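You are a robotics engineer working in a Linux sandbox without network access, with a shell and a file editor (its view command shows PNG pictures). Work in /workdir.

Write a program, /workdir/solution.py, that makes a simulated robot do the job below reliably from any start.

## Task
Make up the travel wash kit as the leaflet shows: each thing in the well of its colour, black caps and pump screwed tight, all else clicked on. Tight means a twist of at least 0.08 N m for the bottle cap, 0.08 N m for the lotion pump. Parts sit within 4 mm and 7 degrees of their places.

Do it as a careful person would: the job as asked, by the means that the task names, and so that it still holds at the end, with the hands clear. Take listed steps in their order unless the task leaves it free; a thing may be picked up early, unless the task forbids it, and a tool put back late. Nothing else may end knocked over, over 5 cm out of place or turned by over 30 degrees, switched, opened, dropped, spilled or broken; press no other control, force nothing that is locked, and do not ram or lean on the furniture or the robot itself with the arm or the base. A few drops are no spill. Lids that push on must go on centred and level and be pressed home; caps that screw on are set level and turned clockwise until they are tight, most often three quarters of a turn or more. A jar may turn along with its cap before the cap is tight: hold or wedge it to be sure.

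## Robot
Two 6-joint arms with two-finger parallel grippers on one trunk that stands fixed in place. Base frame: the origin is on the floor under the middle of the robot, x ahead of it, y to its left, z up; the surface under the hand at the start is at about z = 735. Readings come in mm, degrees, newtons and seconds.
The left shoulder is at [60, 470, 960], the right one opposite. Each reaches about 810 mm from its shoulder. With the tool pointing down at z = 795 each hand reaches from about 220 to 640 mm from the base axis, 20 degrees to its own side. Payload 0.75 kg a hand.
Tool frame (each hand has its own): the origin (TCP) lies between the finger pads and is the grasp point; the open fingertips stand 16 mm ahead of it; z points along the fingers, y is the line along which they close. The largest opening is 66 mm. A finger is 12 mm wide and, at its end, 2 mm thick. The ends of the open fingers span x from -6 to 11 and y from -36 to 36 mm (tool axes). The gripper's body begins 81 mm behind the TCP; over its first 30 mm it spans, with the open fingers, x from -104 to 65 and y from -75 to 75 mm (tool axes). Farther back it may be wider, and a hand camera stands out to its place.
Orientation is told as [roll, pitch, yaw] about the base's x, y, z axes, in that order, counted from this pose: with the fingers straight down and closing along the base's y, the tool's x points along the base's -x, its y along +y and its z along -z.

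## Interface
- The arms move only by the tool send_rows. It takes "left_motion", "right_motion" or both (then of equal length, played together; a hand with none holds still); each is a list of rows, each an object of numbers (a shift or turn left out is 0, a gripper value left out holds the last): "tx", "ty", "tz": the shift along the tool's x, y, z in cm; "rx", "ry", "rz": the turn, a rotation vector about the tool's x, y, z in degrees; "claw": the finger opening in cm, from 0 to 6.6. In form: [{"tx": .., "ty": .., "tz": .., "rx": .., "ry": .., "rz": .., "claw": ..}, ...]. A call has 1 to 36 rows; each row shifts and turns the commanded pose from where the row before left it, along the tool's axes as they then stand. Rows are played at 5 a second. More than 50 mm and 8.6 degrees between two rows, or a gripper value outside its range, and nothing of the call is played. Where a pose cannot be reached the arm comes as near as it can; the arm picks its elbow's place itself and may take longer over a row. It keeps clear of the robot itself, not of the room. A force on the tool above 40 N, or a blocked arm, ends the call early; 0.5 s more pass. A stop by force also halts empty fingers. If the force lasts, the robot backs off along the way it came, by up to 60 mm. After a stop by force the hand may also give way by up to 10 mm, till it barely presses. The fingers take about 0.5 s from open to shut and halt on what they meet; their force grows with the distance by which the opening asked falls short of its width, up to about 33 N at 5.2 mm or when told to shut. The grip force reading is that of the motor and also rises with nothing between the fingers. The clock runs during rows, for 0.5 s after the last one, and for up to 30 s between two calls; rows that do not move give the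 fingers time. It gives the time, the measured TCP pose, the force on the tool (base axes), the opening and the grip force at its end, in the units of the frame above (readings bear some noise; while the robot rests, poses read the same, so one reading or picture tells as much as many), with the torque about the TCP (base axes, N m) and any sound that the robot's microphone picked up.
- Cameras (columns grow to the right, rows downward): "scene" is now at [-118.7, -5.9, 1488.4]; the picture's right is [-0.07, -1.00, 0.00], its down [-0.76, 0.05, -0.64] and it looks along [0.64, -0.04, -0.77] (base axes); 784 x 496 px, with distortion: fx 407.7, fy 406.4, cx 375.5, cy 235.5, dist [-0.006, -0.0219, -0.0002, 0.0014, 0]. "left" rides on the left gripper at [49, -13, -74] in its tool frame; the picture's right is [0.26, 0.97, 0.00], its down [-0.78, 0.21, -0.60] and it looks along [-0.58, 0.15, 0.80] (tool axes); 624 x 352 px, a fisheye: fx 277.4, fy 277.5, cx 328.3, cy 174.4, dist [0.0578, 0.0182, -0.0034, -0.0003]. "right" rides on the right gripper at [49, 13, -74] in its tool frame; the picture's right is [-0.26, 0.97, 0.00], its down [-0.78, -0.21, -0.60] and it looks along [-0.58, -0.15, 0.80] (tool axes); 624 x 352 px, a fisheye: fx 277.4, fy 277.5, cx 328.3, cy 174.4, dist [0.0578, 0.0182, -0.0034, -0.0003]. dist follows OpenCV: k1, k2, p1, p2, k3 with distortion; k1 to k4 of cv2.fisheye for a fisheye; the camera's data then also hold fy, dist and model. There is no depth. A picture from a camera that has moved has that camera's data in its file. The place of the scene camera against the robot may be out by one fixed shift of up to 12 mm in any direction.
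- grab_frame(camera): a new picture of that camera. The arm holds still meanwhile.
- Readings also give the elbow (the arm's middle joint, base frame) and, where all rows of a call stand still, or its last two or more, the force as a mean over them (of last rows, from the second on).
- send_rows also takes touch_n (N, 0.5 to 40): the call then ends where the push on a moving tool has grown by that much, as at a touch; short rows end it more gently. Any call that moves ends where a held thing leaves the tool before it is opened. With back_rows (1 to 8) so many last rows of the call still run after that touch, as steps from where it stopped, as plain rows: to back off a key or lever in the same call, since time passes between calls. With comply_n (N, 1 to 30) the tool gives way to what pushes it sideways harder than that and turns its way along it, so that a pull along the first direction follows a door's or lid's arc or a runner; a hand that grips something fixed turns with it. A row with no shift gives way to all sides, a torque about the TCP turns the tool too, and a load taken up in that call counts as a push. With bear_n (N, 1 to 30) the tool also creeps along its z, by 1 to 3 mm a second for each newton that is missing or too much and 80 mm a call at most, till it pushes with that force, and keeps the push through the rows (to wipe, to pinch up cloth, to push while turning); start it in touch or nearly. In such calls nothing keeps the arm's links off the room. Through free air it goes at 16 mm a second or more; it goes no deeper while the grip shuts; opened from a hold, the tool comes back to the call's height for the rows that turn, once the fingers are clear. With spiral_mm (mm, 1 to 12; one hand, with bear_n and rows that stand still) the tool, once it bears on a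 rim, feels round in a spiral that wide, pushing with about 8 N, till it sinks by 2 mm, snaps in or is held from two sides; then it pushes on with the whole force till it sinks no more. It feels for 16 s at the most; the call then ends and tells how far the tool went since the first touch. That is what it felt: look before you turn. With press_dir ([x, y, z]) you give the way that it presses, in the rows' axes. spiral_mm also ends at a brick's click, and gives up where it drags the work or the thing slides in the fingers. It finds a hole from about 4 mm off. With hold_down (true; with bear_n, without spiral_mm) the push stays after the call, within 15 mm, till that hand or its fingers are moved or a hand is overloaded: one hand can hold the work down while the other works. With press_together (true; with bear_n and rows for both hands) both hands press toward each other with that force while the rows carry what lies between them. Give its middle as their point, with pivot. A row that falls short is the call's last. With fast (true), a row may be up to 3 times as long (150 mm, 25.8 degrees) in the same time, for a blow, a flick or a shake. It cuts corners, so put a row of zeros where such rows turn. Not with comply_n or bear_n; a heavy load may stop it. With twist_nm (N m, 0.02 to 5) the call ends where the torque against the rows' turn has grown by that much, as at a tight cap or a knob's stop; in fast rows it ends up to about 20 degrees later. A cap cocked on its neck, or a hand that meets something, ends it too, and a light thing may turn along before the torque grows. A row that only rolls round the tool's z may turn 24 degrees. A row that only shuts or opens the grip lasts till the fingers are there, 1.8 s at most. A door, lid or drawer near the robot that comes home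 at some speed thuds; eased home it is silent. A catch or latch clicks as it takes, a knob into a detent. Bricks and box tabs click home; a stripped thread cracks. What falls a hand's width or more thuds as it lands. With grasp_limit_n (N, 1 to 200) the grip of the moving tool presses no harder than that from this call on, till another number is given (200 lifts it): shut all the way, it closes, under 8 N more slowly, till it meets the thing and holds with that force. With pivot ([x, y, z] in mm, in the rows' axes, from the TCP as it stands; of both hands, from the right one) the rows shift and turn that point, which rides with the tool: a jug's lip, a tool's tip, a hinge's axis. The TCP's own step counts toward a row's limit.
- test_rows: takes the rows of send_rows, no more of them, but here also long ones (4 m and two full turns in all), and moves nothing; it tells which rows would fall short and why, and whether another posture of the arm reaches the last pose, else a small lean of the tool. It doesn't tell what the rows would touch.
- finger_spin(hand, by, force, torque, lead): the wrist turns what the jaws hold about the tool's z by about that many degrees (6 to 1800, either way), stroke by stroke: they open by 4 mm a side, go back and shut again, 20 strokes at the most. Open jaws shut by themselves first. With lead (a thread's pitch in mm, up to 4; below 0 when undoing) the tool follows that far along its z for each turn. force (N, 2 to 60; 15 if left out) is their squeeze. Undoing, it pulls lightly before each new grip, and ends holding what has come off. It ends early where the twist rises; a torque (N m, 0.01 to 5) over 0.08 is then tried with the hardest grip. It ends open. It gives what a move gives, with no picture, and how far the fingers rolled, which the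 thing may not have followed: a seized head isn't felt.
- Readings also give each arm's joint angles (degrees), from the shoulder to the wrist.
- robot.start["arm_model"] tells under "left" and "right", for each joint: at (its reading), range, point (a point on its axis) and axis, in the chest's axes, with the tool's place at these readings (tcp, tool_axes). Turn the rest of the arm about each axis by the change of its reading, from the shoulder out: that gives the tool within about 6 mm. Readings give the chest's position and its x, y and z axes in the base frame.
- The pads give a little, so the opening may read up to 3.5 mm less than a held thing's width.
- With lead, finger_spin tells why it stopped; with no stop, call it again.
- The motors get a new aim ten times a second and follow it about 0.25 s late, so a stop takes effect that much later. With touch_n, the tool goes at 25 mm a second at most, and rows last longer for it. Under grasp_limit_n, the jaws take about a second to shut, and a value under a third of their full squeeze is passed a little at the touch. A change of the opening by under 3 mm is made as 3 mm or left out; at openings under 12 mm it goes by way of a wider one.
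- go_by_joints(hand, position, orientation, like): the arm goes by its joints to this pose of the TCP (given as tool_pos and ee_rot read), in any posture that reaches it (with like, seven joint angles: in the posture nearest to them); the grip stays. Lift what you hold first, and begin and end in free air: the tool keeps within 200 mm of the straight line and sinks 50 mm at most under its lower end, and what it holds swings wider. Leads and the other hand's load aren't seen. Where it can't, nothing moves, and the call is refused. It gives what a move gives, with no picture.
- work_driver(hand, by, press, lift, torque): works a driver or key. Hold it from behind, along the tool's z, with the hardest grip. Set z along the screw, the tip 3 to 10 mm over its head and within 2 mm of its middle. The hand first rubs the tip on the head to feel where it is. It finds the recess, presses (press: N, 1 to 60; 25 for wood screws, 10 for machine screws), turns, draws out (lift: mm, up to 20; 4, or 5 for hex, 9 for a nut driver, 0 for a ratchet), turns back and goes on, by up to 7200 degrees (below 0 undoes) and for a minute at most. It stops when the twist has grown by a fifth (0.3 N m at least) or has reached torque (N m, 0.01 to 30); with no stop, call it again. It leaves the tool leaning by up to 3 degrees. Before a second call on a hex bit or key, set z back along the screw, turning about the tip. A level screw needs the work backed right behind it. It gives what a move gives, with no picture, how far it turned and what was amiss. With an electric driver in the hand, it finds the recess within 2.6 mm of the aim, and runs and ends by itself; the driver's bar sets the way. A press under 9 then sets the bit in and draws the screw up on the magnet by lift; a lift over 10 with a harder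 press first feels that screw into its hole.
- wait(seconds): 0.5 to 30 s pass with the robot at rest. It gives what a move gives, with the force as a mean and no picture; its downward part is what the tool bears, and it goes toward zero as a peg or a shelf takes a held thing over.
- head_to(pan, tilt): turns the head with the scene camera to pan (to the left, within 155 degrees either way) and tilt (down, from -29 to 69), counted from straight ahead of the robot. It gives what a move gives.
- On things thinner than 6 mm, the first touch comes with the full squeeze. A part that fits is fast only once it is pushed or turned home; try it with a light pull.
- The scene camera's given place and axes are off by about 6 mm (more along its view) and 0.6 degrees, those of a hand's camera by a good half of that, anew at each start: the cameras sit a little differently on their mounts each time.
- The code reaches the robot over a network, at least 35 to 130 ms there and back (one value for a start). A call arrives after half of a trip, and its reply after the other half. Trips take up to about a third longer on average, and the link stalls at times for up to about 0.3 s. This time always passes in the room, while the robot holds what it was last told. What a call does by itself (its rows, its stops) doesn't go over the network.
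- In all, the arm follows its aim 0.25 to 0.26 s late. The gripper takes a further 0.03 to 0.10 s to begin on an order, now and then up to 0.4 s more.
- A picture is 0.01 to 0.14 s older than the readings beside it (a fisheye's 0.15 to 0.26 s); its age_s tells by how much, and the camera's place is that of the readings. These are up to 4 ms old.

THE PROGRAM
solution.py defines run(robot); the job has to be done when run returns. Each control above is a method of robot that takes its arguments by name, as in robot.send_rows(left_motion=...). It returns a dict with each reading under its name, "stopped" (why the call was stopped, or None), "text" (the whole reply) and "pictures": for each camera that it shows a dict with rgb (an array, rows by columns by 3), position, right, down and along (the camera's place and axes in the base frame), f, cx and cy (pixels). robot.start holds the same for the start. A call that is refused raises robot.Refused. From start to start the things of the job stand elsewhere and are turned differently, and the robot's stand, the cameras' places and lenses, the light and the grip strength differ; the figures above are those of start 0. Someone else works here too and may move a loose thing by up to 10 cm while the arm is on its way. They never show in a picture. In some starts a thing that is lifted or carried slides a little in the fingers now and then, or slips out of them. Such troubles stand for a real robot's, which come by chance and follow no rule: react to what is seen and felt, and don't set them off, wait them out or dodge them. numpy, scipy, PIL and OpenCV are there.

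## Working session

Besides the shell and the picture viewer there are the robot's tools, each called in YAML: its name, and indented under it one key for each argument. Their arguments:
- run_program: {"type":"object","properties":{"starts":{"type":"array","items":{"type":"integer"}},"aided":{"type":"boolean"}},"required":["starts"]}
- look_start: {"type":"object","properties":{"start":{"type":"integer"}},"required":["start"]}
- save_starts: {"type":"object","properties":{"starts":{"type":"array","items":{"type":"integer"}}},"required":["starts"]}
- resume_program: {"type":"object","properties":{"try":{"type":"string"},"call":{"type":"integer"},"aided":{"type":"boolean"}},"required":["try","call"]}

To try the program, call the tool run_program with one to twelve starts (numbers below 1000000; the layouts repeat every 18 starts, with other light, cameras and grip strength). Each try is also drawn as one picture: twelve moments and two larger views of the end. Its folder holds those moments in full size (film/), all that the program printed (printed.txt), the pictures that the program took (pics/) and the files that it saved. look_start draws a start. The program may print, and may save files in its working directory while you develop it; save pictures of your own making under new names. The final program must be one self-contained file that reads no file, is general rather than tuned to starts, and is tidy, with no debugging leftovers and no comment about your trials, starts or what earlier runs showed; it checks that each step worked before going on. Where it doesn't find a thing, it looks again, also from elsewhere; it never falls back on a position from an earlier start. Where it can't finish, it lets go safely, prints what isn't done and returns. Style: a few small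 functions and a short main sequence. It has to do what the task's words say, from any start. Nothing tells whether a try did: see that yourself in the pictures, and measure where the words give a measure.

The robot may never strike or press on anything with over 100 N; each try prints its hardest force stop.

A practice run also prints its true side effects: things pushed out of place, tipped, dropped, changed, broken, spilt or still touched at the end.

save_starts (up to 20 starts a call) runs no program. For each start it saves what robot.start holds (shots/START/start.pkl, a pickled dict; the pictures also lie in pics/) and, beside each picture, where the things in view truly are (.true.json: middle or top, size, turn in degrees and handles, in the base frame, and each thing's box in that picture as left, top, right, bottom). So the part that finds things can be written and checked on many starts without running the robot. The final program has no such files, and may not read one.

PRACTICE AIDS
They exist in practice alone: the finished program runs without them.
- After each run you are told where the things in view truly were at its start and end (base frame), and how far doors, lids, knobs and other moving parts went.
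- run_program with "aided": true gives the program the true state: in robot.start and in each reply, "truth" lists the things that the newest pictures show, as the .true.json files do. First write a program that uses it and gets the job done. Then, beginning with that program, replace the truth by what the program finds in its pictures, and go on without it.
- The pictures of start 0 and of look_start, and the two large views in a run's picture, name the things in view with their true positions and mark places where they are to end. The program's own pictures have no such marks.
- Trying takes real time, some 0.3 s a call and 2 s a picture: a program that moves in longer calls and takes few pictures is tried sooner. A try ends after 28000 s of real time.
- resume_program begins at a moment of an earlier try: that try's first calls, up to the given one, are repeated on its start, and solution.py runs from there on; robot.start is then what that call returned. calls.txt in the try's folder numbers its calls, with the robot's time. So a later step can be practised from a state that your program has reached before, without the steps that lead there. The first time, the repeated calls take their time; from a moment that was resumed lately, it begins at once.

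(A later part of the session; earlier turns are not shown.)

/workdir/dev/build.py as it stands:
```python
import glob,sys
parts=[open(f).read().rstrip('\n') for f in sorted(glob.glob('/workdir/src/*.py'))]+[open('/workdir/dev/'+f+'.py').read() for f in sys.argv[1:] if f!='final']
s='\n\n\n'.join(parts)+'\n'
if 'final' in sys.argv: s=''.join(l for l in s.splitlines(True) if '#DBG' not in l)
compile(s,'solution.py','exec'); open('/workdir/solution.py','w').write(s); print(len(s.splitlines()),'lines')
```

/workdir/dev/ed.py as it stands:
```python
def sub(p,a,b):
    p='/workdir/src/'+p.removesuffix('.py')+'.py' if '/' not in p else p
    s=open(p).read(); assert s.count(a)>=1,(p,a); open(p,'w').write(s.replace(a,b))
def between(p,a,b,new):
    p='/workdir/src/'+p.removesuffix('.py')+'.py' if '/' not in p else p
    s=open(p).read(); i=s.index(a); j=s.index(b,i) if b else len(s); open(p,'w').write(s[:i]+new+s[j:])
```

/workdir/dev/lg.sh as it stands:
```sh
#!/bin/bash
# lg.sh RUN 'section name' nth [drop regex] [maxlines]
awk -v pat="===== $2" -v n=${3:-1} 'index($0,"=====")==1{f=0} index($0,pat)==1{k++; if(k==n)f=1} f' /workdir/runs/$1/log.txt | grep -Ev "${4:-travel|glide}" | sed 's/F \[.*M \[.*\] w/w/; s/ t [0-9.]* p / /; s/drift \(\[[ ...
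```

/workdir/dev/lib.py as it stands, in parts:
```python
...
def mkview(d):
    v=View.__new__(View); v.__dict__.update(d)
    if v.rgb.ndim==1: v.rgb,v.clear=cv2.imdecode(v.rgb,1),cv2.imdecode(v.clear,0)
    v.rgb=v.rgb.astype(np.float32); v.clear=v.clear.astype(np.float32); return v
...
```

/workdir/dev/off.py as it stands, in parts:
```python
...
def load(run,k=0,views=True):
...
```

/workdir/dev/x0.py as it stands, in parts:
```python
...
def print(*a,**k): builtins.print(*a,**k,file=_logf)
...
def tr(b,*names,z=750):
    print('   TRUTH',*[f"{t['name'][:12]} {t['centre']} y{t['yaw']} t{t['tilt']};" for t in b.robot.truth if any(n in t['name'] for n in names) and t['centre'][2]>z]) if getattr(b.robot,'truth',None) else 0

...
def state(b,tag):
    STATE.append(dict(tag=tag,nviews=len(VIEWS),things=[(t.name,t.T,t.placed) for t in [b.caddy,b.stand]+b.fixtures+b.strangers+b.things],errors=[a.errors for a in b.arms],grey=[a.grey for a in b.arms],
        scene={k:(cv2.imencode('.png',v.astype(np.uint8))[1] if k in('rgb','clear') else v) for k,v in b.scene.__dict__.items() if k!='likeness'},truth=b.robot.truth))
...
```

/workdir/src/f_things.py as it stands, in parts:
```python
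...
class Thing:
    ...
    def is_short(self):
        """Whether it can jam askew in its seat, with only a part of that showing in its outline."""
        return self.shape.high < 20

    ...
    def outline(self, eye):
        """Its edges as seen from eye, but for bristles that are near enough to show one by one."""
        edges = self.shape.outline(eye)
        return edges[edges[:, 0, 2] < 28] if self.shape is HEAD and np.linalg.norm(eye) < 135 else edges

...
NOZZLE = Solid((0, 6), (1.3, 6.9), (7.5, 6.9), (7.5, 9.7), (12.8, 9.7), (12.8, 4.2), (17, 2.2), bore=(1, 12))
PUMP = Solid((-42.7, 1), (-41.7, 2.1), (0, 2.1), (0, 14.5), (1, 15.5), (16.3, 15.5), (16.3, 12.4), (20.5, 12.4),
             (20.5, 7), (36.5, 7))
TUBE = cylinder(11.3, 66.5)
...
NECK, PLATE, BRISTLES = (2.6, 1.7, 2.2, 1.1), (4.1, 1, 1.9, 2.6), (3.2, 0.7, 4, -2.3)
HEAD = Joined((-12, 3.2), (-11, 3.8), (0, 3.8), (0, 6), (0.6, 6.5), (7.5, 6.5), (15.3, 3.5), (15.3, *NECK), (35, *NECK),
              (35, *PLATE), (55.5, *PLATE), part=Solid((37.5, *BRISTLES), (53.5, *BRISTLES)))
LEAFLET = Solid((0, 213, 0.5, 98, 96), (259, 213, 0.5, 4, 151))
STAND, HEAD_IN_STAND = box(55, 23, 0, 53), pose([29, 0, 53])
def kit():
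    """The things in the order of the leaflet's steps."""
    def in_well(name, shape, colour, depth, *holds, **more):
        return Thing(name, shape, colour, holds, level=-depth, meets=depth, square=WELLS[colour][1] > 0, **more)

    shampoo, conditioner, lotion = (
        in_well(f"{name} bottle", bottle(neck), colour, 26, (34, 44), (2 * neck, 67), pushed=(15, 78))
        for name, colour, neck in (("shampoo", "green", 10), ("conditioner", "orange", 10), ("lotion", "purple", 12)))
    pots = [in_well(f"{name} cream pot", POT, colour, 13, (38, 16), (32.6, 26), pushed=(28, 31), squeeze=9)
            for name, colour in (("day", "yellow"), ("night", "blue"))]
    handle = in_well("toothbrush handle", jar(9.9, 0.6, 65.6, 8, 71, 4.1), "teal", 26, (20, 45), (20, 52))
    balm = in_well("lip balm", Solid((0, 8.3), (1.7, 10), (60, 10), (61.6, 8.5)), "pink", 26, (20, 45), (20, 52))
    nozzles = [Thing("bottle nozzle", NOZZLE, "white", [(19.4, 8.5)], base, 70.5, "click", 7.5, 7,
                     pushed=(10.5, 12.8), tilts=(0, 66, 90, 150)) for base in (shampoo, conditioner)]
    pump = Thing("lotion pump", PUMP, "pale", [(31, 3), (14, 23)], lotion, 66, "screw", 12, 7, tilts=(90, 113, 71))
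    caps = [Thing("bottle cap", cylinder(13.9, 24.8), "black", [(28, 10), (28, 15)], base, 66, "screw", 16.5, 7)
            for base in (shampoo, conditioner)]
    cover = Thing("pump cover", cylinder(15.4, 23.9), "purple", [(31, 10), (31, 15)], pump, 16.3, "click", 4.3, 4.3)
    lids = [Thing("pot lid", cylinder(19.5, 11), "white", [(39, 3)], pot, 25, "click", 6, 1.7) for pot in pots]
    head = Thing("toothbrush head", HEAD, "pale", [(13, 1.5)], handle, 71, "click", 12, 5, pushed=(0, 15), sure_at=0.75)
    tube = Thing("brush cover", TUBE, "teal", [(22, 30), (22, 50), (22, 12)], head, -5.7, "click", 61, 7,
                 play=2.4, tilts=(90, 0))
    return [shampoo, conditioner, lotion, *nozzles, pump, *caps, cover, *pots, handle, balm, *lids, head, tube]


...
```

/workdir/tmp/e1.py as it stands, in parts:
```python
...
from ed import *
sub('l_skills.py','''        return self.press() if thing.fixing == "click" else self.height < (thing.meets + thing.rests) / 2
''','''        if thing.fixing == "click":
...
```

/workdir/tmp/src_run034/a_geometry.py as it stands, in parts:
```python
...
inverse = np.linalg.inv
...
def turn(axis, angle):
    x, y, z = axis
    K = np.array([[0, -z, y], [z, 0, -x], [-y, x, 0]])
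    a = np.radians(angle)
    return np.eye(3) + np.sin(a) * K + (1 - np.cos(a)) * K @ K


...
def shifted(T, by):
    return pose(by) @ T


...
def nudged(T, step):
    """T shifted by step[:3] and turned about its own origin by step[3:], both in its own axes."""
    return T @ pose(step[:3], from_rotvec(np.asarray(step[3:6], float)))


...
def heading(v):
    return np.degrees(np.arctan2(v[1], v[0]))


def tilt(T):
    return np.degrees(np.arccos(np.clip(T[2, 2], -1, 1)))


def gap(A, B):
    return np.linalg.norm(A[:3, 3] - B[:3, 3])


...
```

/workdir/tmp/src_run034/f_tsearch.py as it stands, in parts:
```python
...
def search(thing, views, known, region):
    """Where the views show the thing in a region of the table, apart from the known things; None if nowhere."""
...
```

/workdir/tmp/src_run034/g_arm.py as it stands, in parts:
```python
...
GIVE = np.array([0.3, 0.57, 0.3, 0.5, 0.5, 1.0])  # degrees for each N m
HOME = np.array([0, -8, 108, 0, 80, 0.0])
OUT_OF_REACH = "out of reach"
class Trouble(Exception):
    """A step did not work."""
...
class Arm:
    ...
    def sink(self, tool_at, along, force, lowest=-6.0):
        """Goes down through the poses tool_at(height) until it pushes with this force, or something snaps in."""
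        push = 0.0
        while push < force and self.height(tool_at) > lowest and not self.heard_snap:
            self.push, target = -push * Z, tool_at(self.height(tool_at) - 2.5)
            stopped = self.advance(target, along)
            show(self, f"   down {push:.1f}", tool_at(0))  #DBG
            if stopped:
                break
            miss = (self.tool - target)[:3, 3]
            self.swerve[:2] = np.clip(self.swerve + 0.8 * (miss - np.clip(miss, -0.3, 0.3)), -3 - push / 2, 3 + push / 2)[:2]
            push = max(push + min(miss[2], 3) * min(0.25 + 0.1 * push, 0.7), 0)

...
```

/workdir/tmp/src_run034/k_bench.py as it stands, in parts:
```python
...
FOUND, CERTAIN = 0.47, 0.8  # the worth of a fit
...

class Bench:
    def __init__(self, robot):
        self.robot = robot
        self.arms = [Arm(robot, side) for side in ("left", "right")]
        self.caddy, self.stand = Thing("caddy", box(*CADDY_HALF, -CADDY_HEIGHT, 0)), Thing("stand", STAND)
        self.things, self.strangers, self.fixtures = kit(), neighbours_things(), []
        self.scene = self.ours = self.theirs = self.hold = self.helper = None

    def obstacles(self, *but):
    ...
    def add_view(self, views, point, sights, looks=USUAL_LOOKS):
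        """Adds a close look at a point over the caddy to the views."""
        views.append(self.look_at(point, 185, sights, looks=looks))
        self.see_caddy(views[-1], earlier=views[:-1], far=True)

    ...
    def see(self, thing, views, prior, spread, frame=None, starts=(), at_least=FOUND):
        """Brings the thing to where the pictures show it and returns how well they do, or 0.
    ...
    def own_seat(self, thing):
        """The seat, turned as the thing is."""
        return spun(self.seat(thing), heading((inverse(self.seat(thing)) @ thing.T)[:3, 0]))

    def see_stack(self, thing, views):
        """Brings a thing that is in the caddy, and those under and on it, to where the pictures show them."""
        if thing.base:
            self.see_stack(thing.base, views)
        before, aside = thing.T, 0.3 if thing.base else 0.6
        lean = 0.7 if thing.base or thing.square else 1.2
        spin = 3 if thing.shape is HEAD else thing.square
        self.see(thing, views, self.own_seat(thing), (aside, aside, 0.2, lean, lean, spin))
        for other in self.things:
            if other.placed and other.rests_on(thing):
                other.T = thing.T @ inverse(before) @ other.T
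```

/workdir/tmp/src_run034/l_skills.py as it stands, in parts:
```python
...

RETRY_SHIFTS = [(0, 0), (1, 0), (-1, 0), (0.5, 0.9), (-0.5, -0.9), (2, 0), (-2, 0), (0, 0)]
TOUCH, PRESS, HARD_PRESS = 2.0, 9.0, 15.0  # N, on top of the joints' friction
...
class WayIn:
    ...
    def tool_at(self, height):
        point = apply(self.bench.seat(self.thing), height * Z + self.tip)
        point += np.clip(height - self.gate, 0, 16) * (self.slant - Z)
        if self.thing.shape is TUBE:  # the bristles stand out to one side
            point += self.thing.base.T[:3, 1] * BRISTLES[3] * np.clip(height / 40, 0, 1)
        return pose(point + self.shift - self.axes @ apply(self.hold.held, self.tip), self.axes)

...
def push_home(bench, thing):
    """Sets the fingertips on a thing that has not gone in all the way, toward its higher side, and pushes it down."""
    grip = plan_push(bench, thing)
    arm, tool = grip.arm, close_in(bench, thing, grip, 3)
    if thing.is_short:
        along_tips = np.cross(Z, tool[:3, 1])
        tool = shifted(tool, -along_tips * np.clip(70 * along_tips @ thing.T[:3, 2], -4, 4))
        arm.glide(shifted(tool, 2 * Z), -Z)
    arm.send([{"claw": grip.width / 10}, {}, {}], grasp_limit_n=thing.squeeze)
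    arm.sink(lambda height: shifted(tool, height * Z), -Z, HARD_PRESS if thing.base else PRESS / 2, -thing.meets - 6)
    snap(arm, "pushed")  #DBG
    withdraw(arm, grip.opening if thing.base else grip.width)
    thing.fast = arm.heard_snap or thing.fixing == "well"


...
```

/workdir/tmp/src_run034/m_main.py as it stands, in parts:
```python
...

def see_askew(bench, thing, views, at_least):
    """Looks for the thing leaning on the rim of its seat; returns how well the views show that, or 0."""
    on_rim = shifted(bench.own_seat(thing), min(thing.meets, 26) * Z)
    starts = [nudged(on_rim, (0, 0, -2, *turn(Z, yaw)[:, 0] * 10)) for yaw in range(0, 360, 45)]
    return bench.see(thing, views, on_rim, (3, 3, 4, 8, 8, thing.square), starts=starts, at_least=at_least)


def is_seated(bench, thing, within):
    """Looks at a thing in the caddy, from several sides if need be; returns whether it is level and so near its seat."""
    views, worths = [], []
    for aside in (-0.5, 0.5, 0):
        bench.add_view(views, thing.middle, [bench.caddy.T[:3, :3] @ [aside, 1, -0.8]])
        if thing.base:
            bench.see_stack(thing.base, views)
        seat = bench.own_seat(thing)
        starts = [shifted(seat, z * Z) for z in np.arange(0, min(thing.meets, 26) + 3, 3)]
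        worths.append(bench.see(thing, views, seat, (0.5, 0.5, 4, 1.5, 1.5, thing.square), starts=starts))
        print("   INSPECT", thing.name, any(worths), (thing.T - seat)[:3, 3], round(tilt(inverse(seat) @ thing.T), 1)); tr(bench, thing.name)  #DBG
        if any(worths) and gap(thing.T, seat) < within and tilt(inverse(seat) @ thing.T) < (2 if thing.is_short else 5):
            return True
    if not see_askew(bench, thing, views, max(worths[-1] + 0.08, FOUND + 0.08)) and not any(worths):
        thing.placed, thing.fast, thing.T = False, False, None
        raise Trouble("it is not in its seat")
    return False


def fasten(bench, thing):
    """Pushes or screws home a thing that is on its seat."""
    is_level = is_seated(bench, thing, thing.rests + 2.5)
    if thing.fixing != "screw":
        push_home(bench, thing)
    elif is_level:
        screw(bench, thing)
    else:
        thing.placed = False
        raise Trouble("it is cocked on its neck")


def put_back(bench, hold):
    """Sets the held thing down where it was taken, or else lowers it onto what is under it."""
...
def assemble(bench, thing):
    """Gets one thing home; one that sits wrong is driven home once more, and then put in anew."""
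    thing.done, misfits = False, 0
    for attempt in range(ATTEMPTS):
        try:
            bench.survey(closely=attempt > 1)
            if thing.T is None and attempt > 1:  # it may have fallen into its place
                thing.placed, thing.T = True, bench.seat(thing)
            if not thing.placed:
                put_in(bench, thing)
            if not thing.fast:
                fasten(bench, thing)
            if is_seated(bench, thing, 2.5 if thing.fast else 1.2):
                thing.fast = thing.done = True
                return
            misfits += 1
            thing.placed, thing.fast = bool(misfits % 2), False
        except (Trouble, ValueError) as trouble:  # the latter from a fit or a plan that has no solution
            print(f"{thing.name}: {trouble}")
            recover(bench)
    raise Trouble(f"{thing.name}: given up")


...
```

```bash
cd /workdir && python3 - <<'E'
import sys; sys.path.insert(0,'dev')
from ed import *
sub('f_things','(7.5, 6.5), (15.3, 3.5), (15.3, *NECK), (35, *NECK),','(7, 6.5), (15, 3.5), (15, *NECK), (35, *NECK),')
sub('f_things','''LEAFLET =''','''BRUSH_MIDDLE = -0.7  # where along the head's y the middle of its plate and bristles lies
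LEAFLET =''')
sub('f_things','''head, -5.7, "click", 61, 7,
                 play=2.4,''','''head, -6.8, "click", 63, 8,
                 play=1.5,''')
sub('f_things','''"""Whether it can jam askew in its seat, with only a part of that showing in its outline."""''','''"""Whether it can jam askew in its seat."""''')
sub('l_skills','BRISTLES[3] *','BRUSH_MIDDLE *')
sub('l_skills','RETRY_SHIFTS = [(0, 0), (1, 0), (-1, 0), (0.5, 0.9), (-0.5, -0.9), (2, 0), (-2, 0), (0, 0)]',
 'RETRY_SHIFTS = [(0, 0), (1, 0), (-1, 0), (0.5, 0.9), (-0.5, -0.9), (2, 0), (-2, 0), (-0.7, 1.5), (0.7, -1.5), (0, 0)]')
sub('k_bench','''        before, aside = thing.T, 0.3 if thing.base else 0.6
        lean = 0.7 if thing.base or thing.square else 1.2
        spin = 3 if thing.shape is HEAD else thing.square
        self.see(thing, views, self.own_seat(thing), (aside, aside, 0.2, lean, lean, spin))
''','''        before, seat, aside = thing.T, self.own_seat(thing), 0.3 if thing.base else 0.6
        if thing.shape is HEAD:  # it is slender, and may lean by more than its own thickness
            self.see(thing, views, seat, (aside, aside, 0.2, 1.5, 1.5, 3), starts=leanings(seat, 3.5))
        else:
            lean = 0.7 if thing.base or thing.square else 1.2
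            self.see(thing, views, seat, (aside, aside, 0.2, lean, lean, thing.square))
''')
sub('k_bench','''class Bench:''','''def leanings(T, angle):
    return [nudged(T, (0, 0, 0, *turn(Z, yaw)[:, 0] * angle)) for yaw in range(0, 360, 45)]


class Bench:''')
between('m_main','def see_askew','def fasten','''def see_askew(bench, thing, views, at_least):
    """Looks for the thing leaning on the rim of its seat; returns how well the views show that, or 0."""
    on_rim = shifted(bench.own_seat(thing), min(thing.meets, 26) * Z)
    starts = leanings(shifted(on_rim, -2 * Z), 10)
    return bench.see(thing, views, on_rim, (3, 3, 4, 8, 8, thing.square), starts=starts, at_least=at_least)


def inspections(bench, thing):
    """Looks at a thing in the caddy from one side after another; yields how far it is off its seat, and how askew."""
    views, worths = [], []
    for aside in (-0.5, 0.5, 0):
        bench.add_view(views, thing.middle, [bench.caddy.T[:3, :3] @ [aside, 1, -0.8]])
        if thing.base:
            bench.see_stack(thing.base, views)
        seat = bench.own_seat(thing)
        starts = [shifted(seat, z * Z) for z in np.arange(0, min(thing.meets, 26) + 3, 3)]
        worths.append(bench.see(thing, views, seat, (0.5, 0.5, 4, 1.5, 1.5, thing.square), starts=starts))
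        print("   INSPECT", thing.name, any(worths), (thing.T - seat)[:3, 3], round(tilt(inverse(seat) @ thing.T), 1)); tr(bench, thing.name)  #DBG
        if any(worths):
            yield gap(thing.T, seat), tilt(inverse(seat) @ thing.T)
    if not see_askew(bench, thing, views, max(worths[-1], FOUND) + 0.08) and not any(worths):
        thing.placed, thing.fast, thing.T = False, False, None
        raise Trouble("it is not in its seat")


def is_seated(bench, thing, within):
    return any(off < within and askew < 5 for off, askew in inspections(bench, thing))


def comes_level(bench, nozzle):
    """Pushes on a nozzle that sits askew, which no single picture shows in full; returns whether it ends up level."""
    for allowed in (2.5, 3.5, 5):
        if max((askew for _, askew in inspections(bench, nozzle)), default=90) < allowed:
            return True
        push_home(bench, nozzle)
    return False


''')
sub('m_main','''            if is_seated(bench, thing, 2.5 if thing.fast else 1.2):''','''            is_level = thing.shape is not NOZZLE or comes_level(bench, thing)
            if is_level and is_seated(bench, thing, 2.5 if thing.fast else 1.2):''')
sub('l_skills','''    thing.fast = arm.heard_snap or thing.fixing == "well"''','''    thing.fast |= arm.heard_snap or thing.fixing == "well"''')
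sub('g_arm','''            if stopped:
                break''','''            if stopped or np.linalg.norm(self.reply[f"{self.side}_contact_force"]) > MOST_FORCE:
                break''')
sub('g_arm','''HOME = np''','''MOST_FORCE = 34.0  # N, as it is read
HOME = np''')
E
python3 dev/build.py final && python3 dev/lint.py; cat dev/g7.py | head -40; bash dev/lg.sh 034_start131 'bottle nozzle' 2 'travel|glide|caddy|see ' 70 | cut -c1-150; grep -B8 "force on the tool passed" runs/034_start131/log.txt | grep -E "down|TEXT" | cut -c1-200 | head -20
```

```text
2124 lines
unused globals []
attrs only stored set()
longest functions [(33, 'fit'), (27, 'find_edges'), (26, 'screw'), (23, 'kit'), (22, 'put_in'), (22, 'free_path'), (22, 'assemble'), (21, 'lower')]
lines >120: 18 >130: 0
# offline kinematic dry run with spotter views
import sys,re,io,contextlib; sys.path.insert(0,'/workdir/dev')
from off import *
import lib, types
def line(side,q,n=12):
    T,p,_=chain(side,q); pts=[p[1],p[2],p[3],T[:3,3]]
    return np.vstack([np.linspace(a,b,n,endpoint=False) for a,b in zip(pts,pts[1:])])[:31]
G=[999]
def follow(s,path,width=None,rest=1,**o):
    other=[a for a in b.arms if a is not s][0]; L=line(other.side,other.read)
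    for q in path: G[0]=min(G[0],np.linalg.norm(line(s.side,q)[:,None]-L,axis=2).min())
    s.read=np.array(path[-1]); s.width=s.width if width is None else width
Arm.follow=follow; Arm.anchor=lambda s,q=None:None; Arm.send=lambda s,r,**o:None
def look(s): T=s.camera(s.read,s.errors); return types.SimpleNamespace(T=T,eye=T[:3,3])
Arm.look=look
Bench.see_caddy=lambda *a,**k:True; Hold.check=lambda *a,**k:None
for run in sys.argv[1:]:
    b=load(run,0,False); out=[]; t0=time.time()
    for a in b.arms: a.errors=a.errors*0; a.read=PARKED[a.side].copy()
    for th in b.things:
        if th.T is None: out.append(th.name+':NONE'); th.T=b.seat(th); th.placed=True; continue
        buf=io.StringIO(); t1=time.time(); info=''
        with contextlib.redirect_stdout(buf):
            try:
                for k in range(3):
                    grip,goal,final=plan_carry(b,th); th.T=goal
                    if final: break
                if b.entry(th)>25:
                    arm=grip.arm; arm.read=backward(arm.side,goal@grip.hand); arm.width=grip.width
                    hold=Hold(b,th,grip); way=WayIn(hold,inverse(b.caddy.T)@goal,(0,0))
                    for way.gate in way.gates:
                        arm.read=backward(arm.side,way.tool_at(way.gate+9)); G[0]=999
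                        way.look_across(); p=apply(b.seat(th),way.gate*Z+way.tip); obs=b.obstacles()
                        S=[unit(p-v.eye) for v in way.views]
                        hid=[','.join(o.name[:6] for o in obs if o.distance(p)>0 and o.distance(p-s*np.arange(24,185,8)[:,None]).min()<0) for s in S]
                        info+=f" {arm.side[0]}{180-tilt(grip.hand):.0f} sep{abs(heading(S[0])-heading(S[1])):.0f} d{np.linalg.norm(p-way.views[0].eye):.0f},{np.linalg.norm(p-way.views[1].eye):.0f}"+(f" GAP{G[0]:.0f}" if G[0]<175 else '')+(f" HID{hid}" if any(hid) else '')
                        b.helper=None
                    arm.read=PARKED[arm.side].copy(); th.T=goal
                th.placed=True
                if th.fixing=='screw': plan_strokes(b,th); info+=' m'+buf.getvalue().split()[-1]

===== bottle nozzle t 848.9 call 530 real 962
 plan bottle nozzle 4.3 left 24 w 19.4 34.4 -9 -45 [533.8 42.86 811.12] True ^o 88 ^o 89 ^o 90
 gripped [386.45 141.18 762.53] err [0.71 0.57 0.26] [0.38 0.69 0.27] w 17.8 31.1  ^o 91 ^o 92 ^o 93 ^o 94 ^o 95 ^o 96
 down 0.0 [531.7 44.49 845.25] err [-0.54 0.1 6.6 ] [ 0.24 -0.05 -0.04] w 17.8 30.7 
 down 0.3 [532.19 43.97 844.83] err [-0.05 -0.42 6.18] [ 0.09 -0.18 -0.14] w 17.8 31.5 
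 down 0.9 [533.06 43.76 844.81] err [ 0.82 -0.63 6.16] [-0.17 -0.05 -0.07] w 17.8 30.8 
 down 1.7 [533.65 43.54 843.9 ] err [ 1.41 -0.85 5.24] [-0.32 -0.18 -0.08] w 17.8 31.2 
 down 0.0 [533.55 43.73 843.49] err [ 1.31 -0.66 4.84] [-0.32 -0.18 -0.08] w 17.8 30.9 
 down 0.5 [533.05 43.85 843.31] err [ 0.81 -0.54 4.66] [-0.17 -0.05 -0.08] w 17.8 31.0 
 down 1.2 [533.25 43.93 843. ] err [ 1.02 -0.46 4.35] [-0.26 -0.25 -0.04] w 17.8 31.5 
 down 2.0 [533.05 44.42 842.6 ] err [0.81 0.03 3.95] [-0.26 -0.25 -0.04] w 17.8 30.8 
 down 3.0 [532.67 44.82 841.71] err [0.43 0.43 3.06] [-0.13 -0.39 0.04] w 17.8 31.2 
 down 3.9 [532.96 44.39 841.49] err [0.72 0. 2.84] [-0.35 -0.59 0.03] w 17.8 31.1 
 TEXT 567 heard: snap
 down 5.3 [532.25 45.12 838.72] err [0.02 0.73 0.07] [-0.05 -0.18 0.09] w 17.8 30.6  ^o 97 ^o 98
 INSPECT bottle nozzle True [-0.16 0.4 0.75] 3.5
 TRUTH bottle nozzl [536.0, 41.0, 820.0] y15.0 t5; bottle nozzl [537.0, 108.0, 819.0] y-88.0 t0; ^o 99 ^o 100
 INSPECT bottle nozzle True [0.04 0.26 0.58] 4.3
 TRUTH bottle nozzl [536.0, 41.0, 820.0] y15.0 t5; bottle nozzl [537.0, 108.0, 819.0] y-88.0 t0; ^o 101 ^o 102
 INSPECT bottle nozzle True [-0.04 0.14 0.65] 4.8
 TRUTH bottle nozzl [536.0, 41.0, 820.0] y15.0 t5; bottle nozzl [537.0, 108.0, 819.0] y-88.0 t0; ^o 103 ^o 104 ^o 105
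 INSPECT bottle nozzle True [-0.1 0.13 0.87] 3.3
 TRUTH bottle nozzl [536.0, 41.0, 820.0] y15.0 t5; bottle nozzl [537.0, 108.0, 819.0] y-88.0 t0; ^o 106 ^o 107
 INSPECT bottle nozzle True [0.12 0.25 0.41] 3.8
 TRUTH bottle nozzl [536.0, 41.0, 820.0] y15.0 t5; bottle nozzl [537.0, 108.0, 819.0] y-88.0 t0; ^o 108 ^o 109
 INSPECT bottle nozzle True [-0.01 0.17 0.54] 4.6
 TRUTH bottle nozzl [536.0, 41.0, 820.0] y15.0 t5; bottle nozzl [537.0, 108.0, 819.0] y-88.0 t0; ^o 110 ^o 111 ^o 112 ^o 113
 down 0.0 [535.96 41.81 842.56] err [ 0.18 -0.42 -0.53] [-0.07 -0.24 0.28] w 10.5 0.1 
 down 0.0 [536.16 41.8 842.55] err [ 0.38 -0.43 -0.54] [-0.14 -0.32 0.27] w 10.5 0.0 
 down 0.6 [536.36 41.5 842.15] err [ 0.57 -0.73 -0.95] [-0.2 -0.4 0.27] w 10.5 0.1 
 down 1.3 [536.46 41.18 842.03] err [ 0.67 -1.05 -1.06] [-0.32 -0.56 0.26] w 10.5 0.0 
 down 2.2 [536.46 41.28 841.53] err [ 0.67 -0.95 -1.56] [-0.32 -0.56 0.26] w 10.5 0.0 
 down 3.1 [536.23 42.18 841.62] err [ 0.45 -0.05 -1.47] [-0.42 -0.23 0.24] w 10.5 0.1 
 down 4.6 [536.33 42.27 841.52] err [ 0.55 0.04 -1.58] [-0.48 -0.31 0.24] w 10.5 0.2 
 down 6.2 [536.43 42.48 841.43] err [ 0.65 0.25 -1.67] [-0.36 -0.15 0.25] w 10.5 0.0 
 down 7.9 [536.54 42.33 841.1 ] err [ 0.76 0.1 -1.99] [-0.58 -0.73 0.1 ] w 10.5 0.2 
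 down 9.5 [535.83 42.65 840.81] err [ 0.05 0.42 -2.28] [-0.47 -0.44 0.07] w 10.5 0.1 
 down 11.0 [536.04 42.58 840.74] err [ 0.26 0.35 -2.35] [-0.21 -0.26 0.12] w 10.5 0.2 
 TEXT 624 stopped in row 6 (left hand): the force on the tool passed its limit at 40 N (the readings are from after the stop); the commanded pose is n
 down 12.7 [537.14 41.54 841.8 ] err [ 1.36 -0.69 -1.29] [-0.64 -0.81 0.11] w 10.5 0.1 stopped in row 6 (left hand): the force on the tool passed its 
 #o 114 pushed ^o 115 ^o 116
 INSPECT bottle nozzle True [-0.01 0.07 -0.21] 0.7
 TRUTH bottle nozzl [536.0, 41.0, 819.0] y15.0 t0; bottle nozzl [537.0, 108.0, 819.0] y-88.0 t0;
   down 1.7 t 695.0 p [533.5  110.1  841.79] err [-0.2   1.08 -0.98] [-0.05 -0.03  0.31] F [-13.1  11.3   9.3] M [-0.17 -0.07 -0.02] w 10.8 0.0 
   down 2.0 t 696.2 p [533.4  110.21 841.5 ] err [-0.3   1.19 -1.28] [0.01 0.05 0.31] F [-7.2  5.5 12.5] M [0.13 0.3  0.04] w 10.8 0.0 
   down 3.0 t 697.4 p [533.81 109.9  841.39] err [ 0.1   0.88 -1.38] [-0.03 -0.17  0.33] F [-6.9  5.9 17. ] M [ 0.06  0.21 -0.01] w 10.8 0.0 
   down 4.4 t 698.7 p [533.82 109.7  841.3 ] err [ 0.11  0.69 -1.48] [ 0.05 -0.23  0.36] F [-11.5  10.1  17.5] M [ 0.05  0.18 -0.04] w 10.8 0.1 
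   down 6.0 t 700.1 p [533.91 109.61 841.09] err [ 0.2   0.59 -1.68] [ 0.03 -0.09  0.34] F [-17.4  13.5  20.1] M [ 0.02 -0.1  -0.02] w 10.8 0.1 
   down 7.6 t 701.5 p [533.82 109.52 841.01] err [ 0.11  0.5  -1.76] [ 0.17 -0.07  0.37] F [-17.4  14.3  24.2] M [-0.07  0.01 -0.05] w 10.8 0.0 
   down 9.3 t 702.9 p [533.92 109.52 840.91] err [ 0.21  0.5  -1.86] [ 0.17 -0.07  0.37] F [-16.2  13.8  28.1] M [ 0.04 -0.01 -0.03] w 10.8 0.0 
   down 11.0 t 704.4 p [533.82 109.62 840.81] err [ 0.11  0.61 -1.96] [0.23 0.01 0.37] F [-13.7  12.1  31.4] M [ 0.11  0.22 -0.01] w 10.8 0.2 
      TEXT 433 stopped in row 3 (left hand): the force on the tool passed its limit at 43 N (the readings are from after the stop); the commanded pose is now the measured one
   down 12.7 t 705.5 p [533.92 109.32 841.61] err [ 0.21  0.3  -1.16] [ 0.17 -0.07  0.37] F [ 0.4 -0.2  5.6] M [ 0.    0.12 -0.04] w 10.8 0.0 stopped in row 3 (left hand): the force on the tool passed
   down 0.7 t 827.7 p [537.07 108.25 841.46] err [ 0.43  0.9  -1.16] [-0.32 -0.55  0.24] F [11.1 -8.1 11.2] M [0.06 0.14 0.02] w 10.8 0.0 
   down 1.5 t 828.7 p [537.07 108.47 841.88] err [ 0.43  1.12 -0.74] [-0.13 -0.31  0.25] F [-2.2  1.2  7.9] M [ 0.22  0.26 -0.01] w 10.8 0.1 
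   down 2.7 t 830.2 p [537.66 107.45 841.36] err [ 1.03  0.11 -1.26] [-0.32 -0.55  0.14] F [ 9.  -8.2 14.7] M [0.23 0.38 0.01] w 10.8 0.0 
   down 3.7 t 831.4 p [536.77 108.24 841.16] err [ 0.13  0.9  -1.46] [-0.32 -0.55  0.14] F [10.8 -7.  17.5] M [0.28 0.32 0.03] w 10.8 0.2 
   down 5.1 t 832.4 p [536.77 108.24 841.16] err [ 0.13  0.9  -1.46] [-0.32 -0.55  0.14] F [-4.7  4.7 15.4] M [ 0.13  0.13 -0.01] w 10.8 0.1 
   down 6.8 t 833.9 p [537.07 108.05 841.07] err [ 0.44  0.71 -1.55] [-0.18 -0.53  0.17] F [-0.5 -0.3 20.4] M [ 0.15  0.23 -0.01] w 10.8 0.0 
   down 8.5 t 835.3 p [537.08 107.38 840.89] err [ 0.44  0.03 -1.73] [ 0.02 -0.43  0.21] F [-11.7   9.9  19.8] M [-0.03 -0.14 -0.01] w 10.8 0.0 
   down 10.2 t 836.9 p [538.26 106.55 840.45] err [ 1.63 -0.8  -2.17] [-0.36 -0.77  0.07] F [12.5 -8.8 32.6] M [0.3  0.43 0.02] w 10.8 0.0 
      TEXT 522 stopped in row 4 (left hand): the force on the tool passed its limit at 40 N (the readings are from after the stop); the commanded pose is now the measured one
   down 11.6 t 838.8 p [537.19 107.05 841.17] err [ 0.56 -0.3  -1.45] [-0.13 -0.95  0.05] F [ 0.6 -0.5  4.4] M [0.15 0.36 0.01] w 10.8 0.1 stopped in row 4 (left hand): the force on the tool passed it
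```

```bash
cd /workdir && sed -n 1,58p src/f_tsearch.py; sed -n 118,175p src/f_tsearch.py; cat > dev/t14.py <<'E'
import sys,re; sys.path.insert(0,'/workdir/dev')
from off import *
for run in sorted(sum((glob.glob('/workdir/runs/'+a) for a in sys.argv[1:]),[])):
    b=load(run.split('/')[-1],'set up',views=False); V,_=pickle.load(open(run+'/views.pkl','rb'))
    n=b.P['states'][0]['nviews']; views=[mkview(v) for v in V[n-6:n]]; del V
    head=b.things[15]; old=head.T; head.T=None; b.stand.T=None
    for t in b.things:
        if t.shape in (NOZZLE,PUMP,TUBE): t.T=None
    print(run[-3:],[l.strip() for l in open(run+'/log.txt') if 'search toothbrush head' in l][0][23:],end=' | ')
    b.search([head],views)
    if head.T is not None: print('      ',(head.T-old)[:3,3],round(heading(head.T[:3,0])),round(heading(old[:3,0])))
E
python3 dev/t14.py '034_*' | paste - - > tmp/a.txt & python3 dev/t14.py '031_*' | paste - - > tmp/b.txt; wait; cat tmp/a.txt tmp/b.txt | cut -c1-200
```

```text
# ---------------------------------------------------------------- finding things on the table

CELL = 4.0
CROSS = np.array([0 * X, X, Y, -X, -Y])
TABLE = plane_grid((300, 540), CELL) + [500, 50, 0]


def resting_poses(thing, angle, roll=0):
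    """The ways in which the thing may rest at this angle from upright, with its middle over the origin."""
    shape, R = thing.shape, turn(Y, angle) @ turn(Z, roll)
    height = -((shape.hull() - shape.middle) @ R[2]).min()
    if shape is HEAD and not angle:
        height = HEAD_IN_STAND[2, 3] + shape.middle[2]
    yaws = range(0, 360, 15) if angle % 180 else (0,)
    return [pose((TABLE_Z + height) * Z, turn(Z, yaw) @ R) @ pose(-shape.middle) for yaw in yaws]


def table_slice(view, z, known):
    """The pixels of the table's cells at the height z, and whether they are in sight past the known things."""
    uv = view.pixels(TABLE + z * Z)
    seen = sample(view.clear, uv)
    for thing in known:
        points = apply(thing.T, thing.shape.hull())
        shadow = view.eye + (points - view.eye) * (view.eye[2] - z) / np.maximum(view.eye[2] - points[:, 2:], 30)
        cv2.fillConvexPoly(seen, cv2.convexHull(((shadow - TABLE[0, 0])[:, :2] / CELL + 0.5).astype(np.int32)), 0)
    return uv, seen


def match_maps(thing, poses, views, known):
    """For each pose and cell: how much of the thing's colour lies inside its shape and how little round it."""
    T, near = poses[0], plane_grid((52, 52), CELL)
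    levels = [apply(T, thing.shape.middle)[2]] if tilt(T) > 45 else T[2, 3] + thing.shape.high * np.array([0.15, 0.5, 0.8])
    total, weight = np.zeros((2, len(poses), *TABLE.shape[:2]), np.float32)
    for view, z in itertools.product(views, levels):
        uv, seen = table_slice(view, z, known)
        colour = sample(view.likeness[thing.colour], uv) * seen
        sharp = np.minimum(1.5 * view.focal[0] / np.linalg.norm(TABLE + z * Z - view.eye, axis=2), 1)
        for k, T in enumerate(poses):
            distance = thing.shape.distance(apply(inverse(T), near + z * Z))
            inside, ring = (w / w.sum() for w in (np.clip(0.5 - distance / CELL, 0, 1), 1.0 * (abs(distance - 7) < 4)))
            (a, a_seen), (b, b_seen) = ([cv2.filter2D(m, -1, w) for m in (colour, seen)] for w in (inside, ring))
            total[k] += sharp * a_seen * cv2.dilate(a - a_seen * b / (b_seen + 0.01), np.ones((3, 3)))
            weight[k] += sharp * a_seen ** 2
    return total / (weight + 0.15 * len(levels))


def candidates(thing, poses, views, known, region, n=5):
    """The n poses in a region of the table that match best, some way apart, and how well they do."""
    maps = match_maps(thing, poses, views, known)
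    best = cv2.GaussianBlur(maps.max(0), (0, 0), 0.8) * region
    while n and best.max() > 0.1:
        cell = np.unravel_index(best.argmax(), best.shape)
        T, match = shifted(poses[maps[:, cell[0], cell[1]].argmax()], TABLE[cell]), best[cell]
        best[np.linalg.norm(TABLE - TABLE[cell], axis=2) < 25] = 0
        if clearances(T[None], thing.shape.hull()[None], known)[0] > -8:
            n -= 1
            yield T, match

    found = []
    for angle in thing.tilts if thing.strayed else thing.tilts[:1]:
        for rough, match in candidates(thing, resting_poses(thing, angle), views, known, region):
            fitted = outline_match(thing, rough, views, known)
            found.append((match + worth(fitted), fitted[0]))
    search.found = sorted(found, key=lambda f: -f[0])  #DBG
    score, T = max(found, key=lambda f: f[0], default=(0, None))
    if score < thing.sure_at:
        return None
    return labels_along_y(thing, T, views) if thing.square else T


def search_leaflets(view, caddy):
    """The leaflet behind the caddy and the neighbour's one to the left of it."""
    board = np.pad(np.full((60, 84), 1 / 60 / 84, np.float32), 3, constant_values=-1 / 900)
    paper = view.likeness["grey"] * np.minimum(view.rgb.mean(2) / np.mean(view.grey), 1)
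    sheet, feet = plane_grid((162.5, 1100), 5.0).swapaxes(0, 1) + 150 * X, caddy[0, 3] + np.arange(40, 170, 4)
    strips = [sample(paper, view.pixels(apply(pose([x, 0, TABLE_Z], turn(Y, -60)), sheet))) for x in feet]
    match = np.array([cv2.matchTemplate(strip, board, cv2.TM_CCORR)[0] for strip in strips])
    y = 5.0 * np.arange(match.shape[1]) - 877.5
    behind, to_the_left = abs(y - caddy[1, 3]) < 200, y > caddy[1, 3] + 450
    places = [np.unravel_index((match - ~where).argmax(), match.shape) for where in (behind, to_the_left)]
    return [Thing("leaflet", LEAFLET, T=pose([feet[i], y[k], TABLE_Z], turn(Z, -90))) for i, k in places]


def has_gone(thing, view, others):
    """Whether the picture shows bare table where a part of the thing should be."""
    for share in (0.15, 0.5, 0.8):
        points = apply(thing.T, 3 * CROSS + share * thing.shape.high * Z)
        if unblocked(view, points, others).all() and sample(view.likeness["bare"], view.pixels(points)).min() > 0.6:
            return True
    return False


def hollowness(end, radius, view):
    """How much darker than its rim the round end at this pose is within."""
    spokes = circle_edges(0 * X, radius)[:, :1] * np.linspace(0.27, 0.89, 15)[:, None]
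    light = sample(view.rgb, view.pixels(apply(end, spokes))).mean(2)
    return 1 - np.percentile(light[:, :10].min(1) / (light[:, 11:].max(1) + 1), 25)
128 1.24@435,-365t0 0.68@414,-359t0 |    search toothbrush head 1.30@435,-367t0 0.94@251,-176t0 	       [ 0.51 -1.45 -1.3 ] -93 -91
129 1.22@528,-283t0 0.61@551,-273t0 |    search toothbrush head 1.16@528,-283t0 0.77@285,53t0 	       [-0.12  0.17  0.48] -80 -81
130 1.07@546,-235t0 0.61@561,-239t0 |    search toothbrush head 1.09@547,-235t0 0.71@306,-109t0 	       [ 0.56 -0.31 -0.31] -96 -95
131 1.07@491,-263t0 0.58@536,-246t0 |    search toothbrush head 1.09@491,-263t0 0.68@333,124t0 	       [-0.46  0.31 -0.73] -114 -113
132 1.07@544,-256t0 0.68@522,-247t0 |    search toothbrush head 1.13@544,-256t0 0.74@386,-134t0 	       [-0.5  -0.13 -0.23] -88 -87
133 1.12@551,-298t0 0.65@520,89t0 |    search toothbrush head 1.16@550,-298t0 0.73@435,-96t0 	       [-1.06  0.23 -0.25] -90 -89
134 0.85@549,-358t0 0.74@529,-350t0 |    search toothbrush head 0.87@548,-357t0 0.81@343,159t0 	       [-0.73  0.33 -1.68] -86 -85
135 0.83@515,-334t0 0.43@315,-387t0 |    search toothbrush head 1.02@507,-333t0 0.73@262,-91t0 	       [-7.4   0.56  1.65] -92 -86
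136 1.13@622,-295t0 0.73@600,-299t0 |    search toothbrush head 1.13@621,-295t0 0.79@307,190t0 	       [-0.61 -0.03 -0.93] -70 -67
137 1.15@539,-307t0 0.72@633,138t0 |    search toothbrush head 1.12@539,-307t0 0.78@296,-50t0 	       [-0.25 -0.02  0.24] -75 -76
138 1.23@541,-270t0 0.73@562,-264t0 |    search toothbrush head 1.25@541,-270t0 0.76@343,-190t0 	       [-0.33 -0.21 -1.01] -89 -88
139 0.82@552,-364t0 0.65@527,-359t0 |    search toothbrush head 0.85@553,-364t0 0.80@313,-209t0 	       [ 0.86 -0.55 -1.16] -85 -84
100 1.11@619,-295t0 0.67@602,-299t0 |    search toothbrush head 1.17@619,-295t0 0.71@653,-294t0 	       [-0.33  0.04 -1.43] -70 -68
101 1.06@541,-308t0 0.69@618,130t0 |    search toothbrush head 1.08@540,-308t0 0.72@297,-53t0 	       [-0.44 -0.14 -0.37] -73 -73
102 1.19@541,-269t0 0.72@562,-263t0 |    search toothbrush head 1.20@541,-269t0 0.75@561,-265t0 	       [-0.59 -0.03 -0.86] -89 -89
103 0.80@552,-364t0 0.71@532,-357t0 |    search toothbrush head 0.81@553,-365t0 0.76@330,-218t0 	       [ 1.29 -0.97 -0.73] -85 -85
105 1.13@594,-317t0 0.66@629,-312t0 |    search toothbrush head 1.19@593,-317t0 0.86@329,-86t0 	       [-0.54 -0.16 -0.16] -93 -93
109 0.82@570,-348t0 0.78@574,-165t0 |    search toothbrush head 0.91@565,-348t0 0.75@423,-206t0 	       [-5.24  0.27 -0.48] -77 -93
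t93 1.12@528,-283t0 0.66@378,547t0 |    search toothbrush head 1.11@527,-283t0 0.66@274,58t0 	       [-0.93 -0.05 -0.74] -82 -81
t94 1.14@545,-236t0 0.58@600,-171t0 |    search toothbrush head 1.17@546,-236t0 0.81@277,-130t0 	       [ 0.2   0.21 -0.52] -96 -96
t96 1.09@545,-256t0 0.66@519,-246t0 |    search toothbrush head 1.13@544,-256t0 0.71@382,-132t0 	       [-0.65  0.05 -0.05] -86 -86
t97 1.20@552,-298t0 0.71@573,-294t0 |    search toothbrush head 1.25@552,-298t0 0.75@469,-149t0 	       [-0.74 -0.01 -0.54] -89 -88
t98 0.95@550,-357t0 0.70@531,-351t0 |    search toothbrush head 0.96@551,-357t0 0.76@362,166t0 	       [ 1.15  0.06 -6.05] -111 -92
t99 0.84@515,-333t0 0.64@492,-326t0 |    search toothbrush head 1.02@509,-333t0 0.88@265,-92t0 	       [-5.95  0.01 -1.14] -92 -85
```

```bash
cd /workdir && cat > dev/t15.py <<'E'
import sys,re; sys.path.insert(0,'/workdir/dev')
from off import *
for run in sorted(sum((glob.glob('/workdir/runs/'+a) for a in sys.argv[1:]),[])):
    P=pickle.load(open(run+'/state.pkl','rb'))
    ys=[]
    for s in P['states']:
        if s['tag'] in('set up','brush cover','end'):
            T=[t[1] for t in s['things'] if t[0]=='toothbrush head'][0]; ys.append(round(heading(T[:3,0])) if T is not None else None)
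    sec='';tr=''
    for l in open(run+'/log.txt'):
        if l.startswith('====='): sec=l
        if 'TRUTH' in l and 'toothbrush head' in sec: tr=l.strip()
    print(run[-3:],ys,tr)
E
python3 dev/t15.py '034_*' '032_*'; sed -n 1,110p src/j_plan.py
```

```text
110 [-91, -88, -87, -87] TRUTH toothbrush h [423.0, -133.0, 834.0] y-92.0 t1;
113 [-114, -88, -117] TRUTH toothbrush h [474.0, 9.0, 834.0] y-133.0 t3;
117 [-86, -91, -101, -101] TRUTH toothbrush h [426.0, -113.0, 834.0] y-101.0 t0;
121 [-85, -87, -81, -82] TRUTH toothbrush h [478.0, -157.0, 834.0] y-84.0 t0;
123 [-91, -91, -95] TRUTH toothbrush h [527.0, -118.0, 834.0] y-96.0 t2;
127 [-70, -90, -114, -114] TRUTH toothbrush h [482.0, -75.0, 834.0] y-121.0 t2;
128 [-91, -92, -90] TRUTH toothbrush h [414.0, -133.0, 835.0] y-96.0 t1;
129 [-81, -90, -88, -88] TRUTH toothbrush h [471.0, -65.0, 835.0] y-95.0 t1;
130 [-95, -92, -90, -90] TRUTH toothbrush h [470.0, -28.0, 834.0] y-91.0 t1;
131 [-113, -91, -93] TRUTH toothbrush h [473.0, 11.0, 834.0] y-91.0 t0;
132 [-87, -97, -89, -89] TRUTH toothbrush h [467.0, -26.0, 834.0] y-92.0 t1;
133 [-89, -88, -93, -93] TRUTH toothbrush h [455.0, -44.0, 834.0] y-93.0 t1;
134 [-85, -85, -86, -87] TRUTH toothbrush h [477.0, -121.0, 834.0] y-86.0 t0;
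135 [-86, -91, -104, -105] TRUTH toothbrush h [426.0, -114.0, 834.0] y-106.0 t0;
136 [-67, -92, -101, -101] TRUTH toothbrush h [473.0, -19.0, 835.0] y-94.0 t0;
137 [-76, -89, -89, -89] TRUTH toothbrush h [478.0, -92.0, 834.0] y-90.0 t2;
138 [-88, -93, -57] TRUTH toothbrush h [472.0, -58.0, 834.0] y-46.0 t3;
139 [-84, -86, -84, -84] TRUTH toothbrush h [477.0, -157.0, 834.0] y-88.0 t1;
# ---------------------------------------------------------------- choosing grips

@dataclass(eq=False)
class Grip:
    arm: Arm
    hand: np.ndarray  # the tool's pose in the thing's frame
    width: float
    opening: float
    on_flats: bool
    cost: float


def hand_poses(height, faces, leans):
    """Poses of the tool with the fingers on the z axis and the lower corner of their tips at this height."""
    return [pose((height + 4.9 * abs(R[2, 0]) - 5.3 * R[2, 2]) * Z - R @ FINGERTIP, R)
            for R in itertools.starmap(hand_axes, itertools.product(faces, leans))]


def all_grips(arms, thing, spare=False):
    """The usual grips on the thing, and with spare the less good ones too."""
    leans, grips = range(-138, 139, 6) if thing.lies else range(0, 73, 6), []
    for arm, k, play in itertools.product(arms, range(len(thing.holds) if spare else 1), (15, 8)[:1 + spare]):
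        width, height = thing.holds[k]
        faces = range(0, 360, 12) if thing.shape is HEAD else range(0, 180, 10 if k else 90) if thing.square else (0,)
        grips += [Grip(arm, hand, width, width + play, thing.square and not k, 3 * (k > 0) + 1.5 * (play < 15))
                  for hand in hand_poses(height, faces, leans)]
    return grips


def all_pushes(arms, thing):
    """The ways to set the fingertips on the thing from above."""
    width, height = thing.pushed or (0, thing.shape.high)
    hands = hand_poses(height, range(0, 360 // len(thing.alike), 12), range(0, 73, 6))
    return [Grip(arm, hand, width, max(width + 6, 30), False, 0) for arm in arms for hand in hands]


def posture_cost(q):
    """How awkward the arm is at these joint angles; inf if it can't work there."""
    _, shoulder, elbow, roll, bend, spin = np.moveaxis(q, -1, 0)
    strains = np.maximum([(shoulder - 56) / 4, (58 - elbow) / 14, (26 - abs(bend)) / 8, abs(roll) / 90, abs(spin) / 140], 0)
    return np.where(within_reach(q) & (abs(bend) > 11) & (shoulder < 64), (strains ** 2).sum(0), np.inf)


def tool_costs(arm, tools, rise, width, obstacles):
    """What it costs to come to each of the tool poses along the fingers and to leave it upward; inf where that can't be."""
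    series = np.stack([tools, shifted(tools, rise * Z), backed(tools, 25), backed(tools, 55)])
    cost = posture_cost(backward(arm.side, series, backward(arm.side, tools))).max(0)
    cost += (np.degrees(np.arccos(np.clip(-tools[..., 2, 2], -1, 1))) / 45) ** 2
    room = np.where(cost < 14, 25.0, -9)
    for poses in series:
        room[room > -4] = np.minimum(room[room > -4], hand_room(poses[room > -4], width, obstacles))
    return np.where(room > -4, cost + 14 * np.exp(-room / 5), np.inf)


def grip_costs(thing, grips, T, rise, obstacles):
    """For each grip that works at the thing's pose T: its cost, and the best of the poses that are alike to T."""
    alike, found = np.array([spun(T, angle) for angle in thing.alike]), {}
    for (arm, opening), some in itertools.groupby(grips, lambda grip: (grip.arm, grip.opening)):
        some = list(some)
        costs = tool_costs(arm, alike @ np.array([grip.hand for grip in some])[:, None], rise, opening, obstacles)
        found |= {grip: (cost.min(), alike[cost.argmin()]) for grip, cost in zip(some, costs) if cost.min() < np.inf}
    return found


def cheapest(takes, puts):
    """The grip that suits both ends best: cost, grip, the thing's pose to take it by, its pose when put."""
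    options = [(takes[g][0] + puts[g][0] + g.cost, g, takes[g][1], puts[g][1]) for g in takes if g in puts]
    return min(options, key=lambda option: option[0], default=(np.inf, None, None, None))


def free_spots(bench, obstacles, n=7):
    """Places on the bare table, some way apart, with the most room round them."""
    bare = sample(bench.scene.likeness["bare"], bench.scene.pixels(TABLE + TABLE_Z * Z)) > 0.5
    bare &= bench.ours & (TABLE[..., 1] > -340)
    room = np.min([CELL * cv2.distanceTransform(np.pad(bare, 1).astype(np.uint8), cv2.DIST_L2, 5)[1:-1, 1:-1] + 10,
                   *(thing.distance(TABLE + (TABLE_Z + 8) * Z) for thing in obstacles if thing not in FURNITURE)], axis=0)
    merit, spots = (np.minimum(room, 70) - 0.05 * np.linalg.norm(TABLE - [370, 0, 0], axis=2)) * (room > 38), []
    while len(spots) < n and merit.max() > 0:
        spots.append(TABLE[np.unravel_index(merit.argmax(), merit.shape)])
        merit[np.linalg.norm(TABLE - spots[-1], axis=2) < 80] = 0
    return spots


def carries(bench, thing, spare):
    """The best first carry, first straight to the seat and then by way of each stop on the table."""
    obstacles, grips, rise = bench.obstacles(thing), all_grips(bench.arms, thing, spare), bench.entry(thing) + 30
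    takes = grip_costs(thing, grips, thing.T, 50, obstacles)
    puts = grip_costs(thing, grips, bench.seat(thing), rise, obstacles)
    yield *cheapest(takes, puts), True
    if thing.shape is HEAD:  # it may face another way
        for yaw in range(30, 360, 30):
            cost, *carry = cheapest(takes, grip_costs(thing, list(takes), spun(bench.seat(thing), yaw), rise, obstacles))
            yield cost + 12, *carry, True
    if takes and puts and (thing.lies or thing.shape is not HEAD):
        best = {g for costs in (takes, puts) for g in sorted(costs, key=lambda g: costs[g][0] + g.cost)[:60]}
        upright = [spun(pose(TABLE_Z * Z), yaw) for yaw in range(0, 180 if thing.square else 1, 20)]
        ways = resting_poses(thing, 90)[::2] if thing.tilts[0] or tilt(thing.T) > 135 else upright
        for spot, way in itertools.product(free_spots(bench, obstacles), ways):
            rests = grip_costs(thing, [g for g in grips if g in best], shifted(way, spot), 50, obstacles)
            first, second = cheapest(takes, rests), cheapest(rests, puts)
            yield first[0] + second[0] + 2, *first[1:], False


def plan_carry(bench, thing):
    """The next carry toward the thing's seat: the grip, where the thing goes, and whether that is the seat."""
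    best = (np.inf,)
    for spare in (False, True):
        for option in carries(bench, thing, spare):
            best = min(best, option, key=lambda o: o[0])
            if option[-1] and best[0] < 7 + 2 * thing.lies:
```

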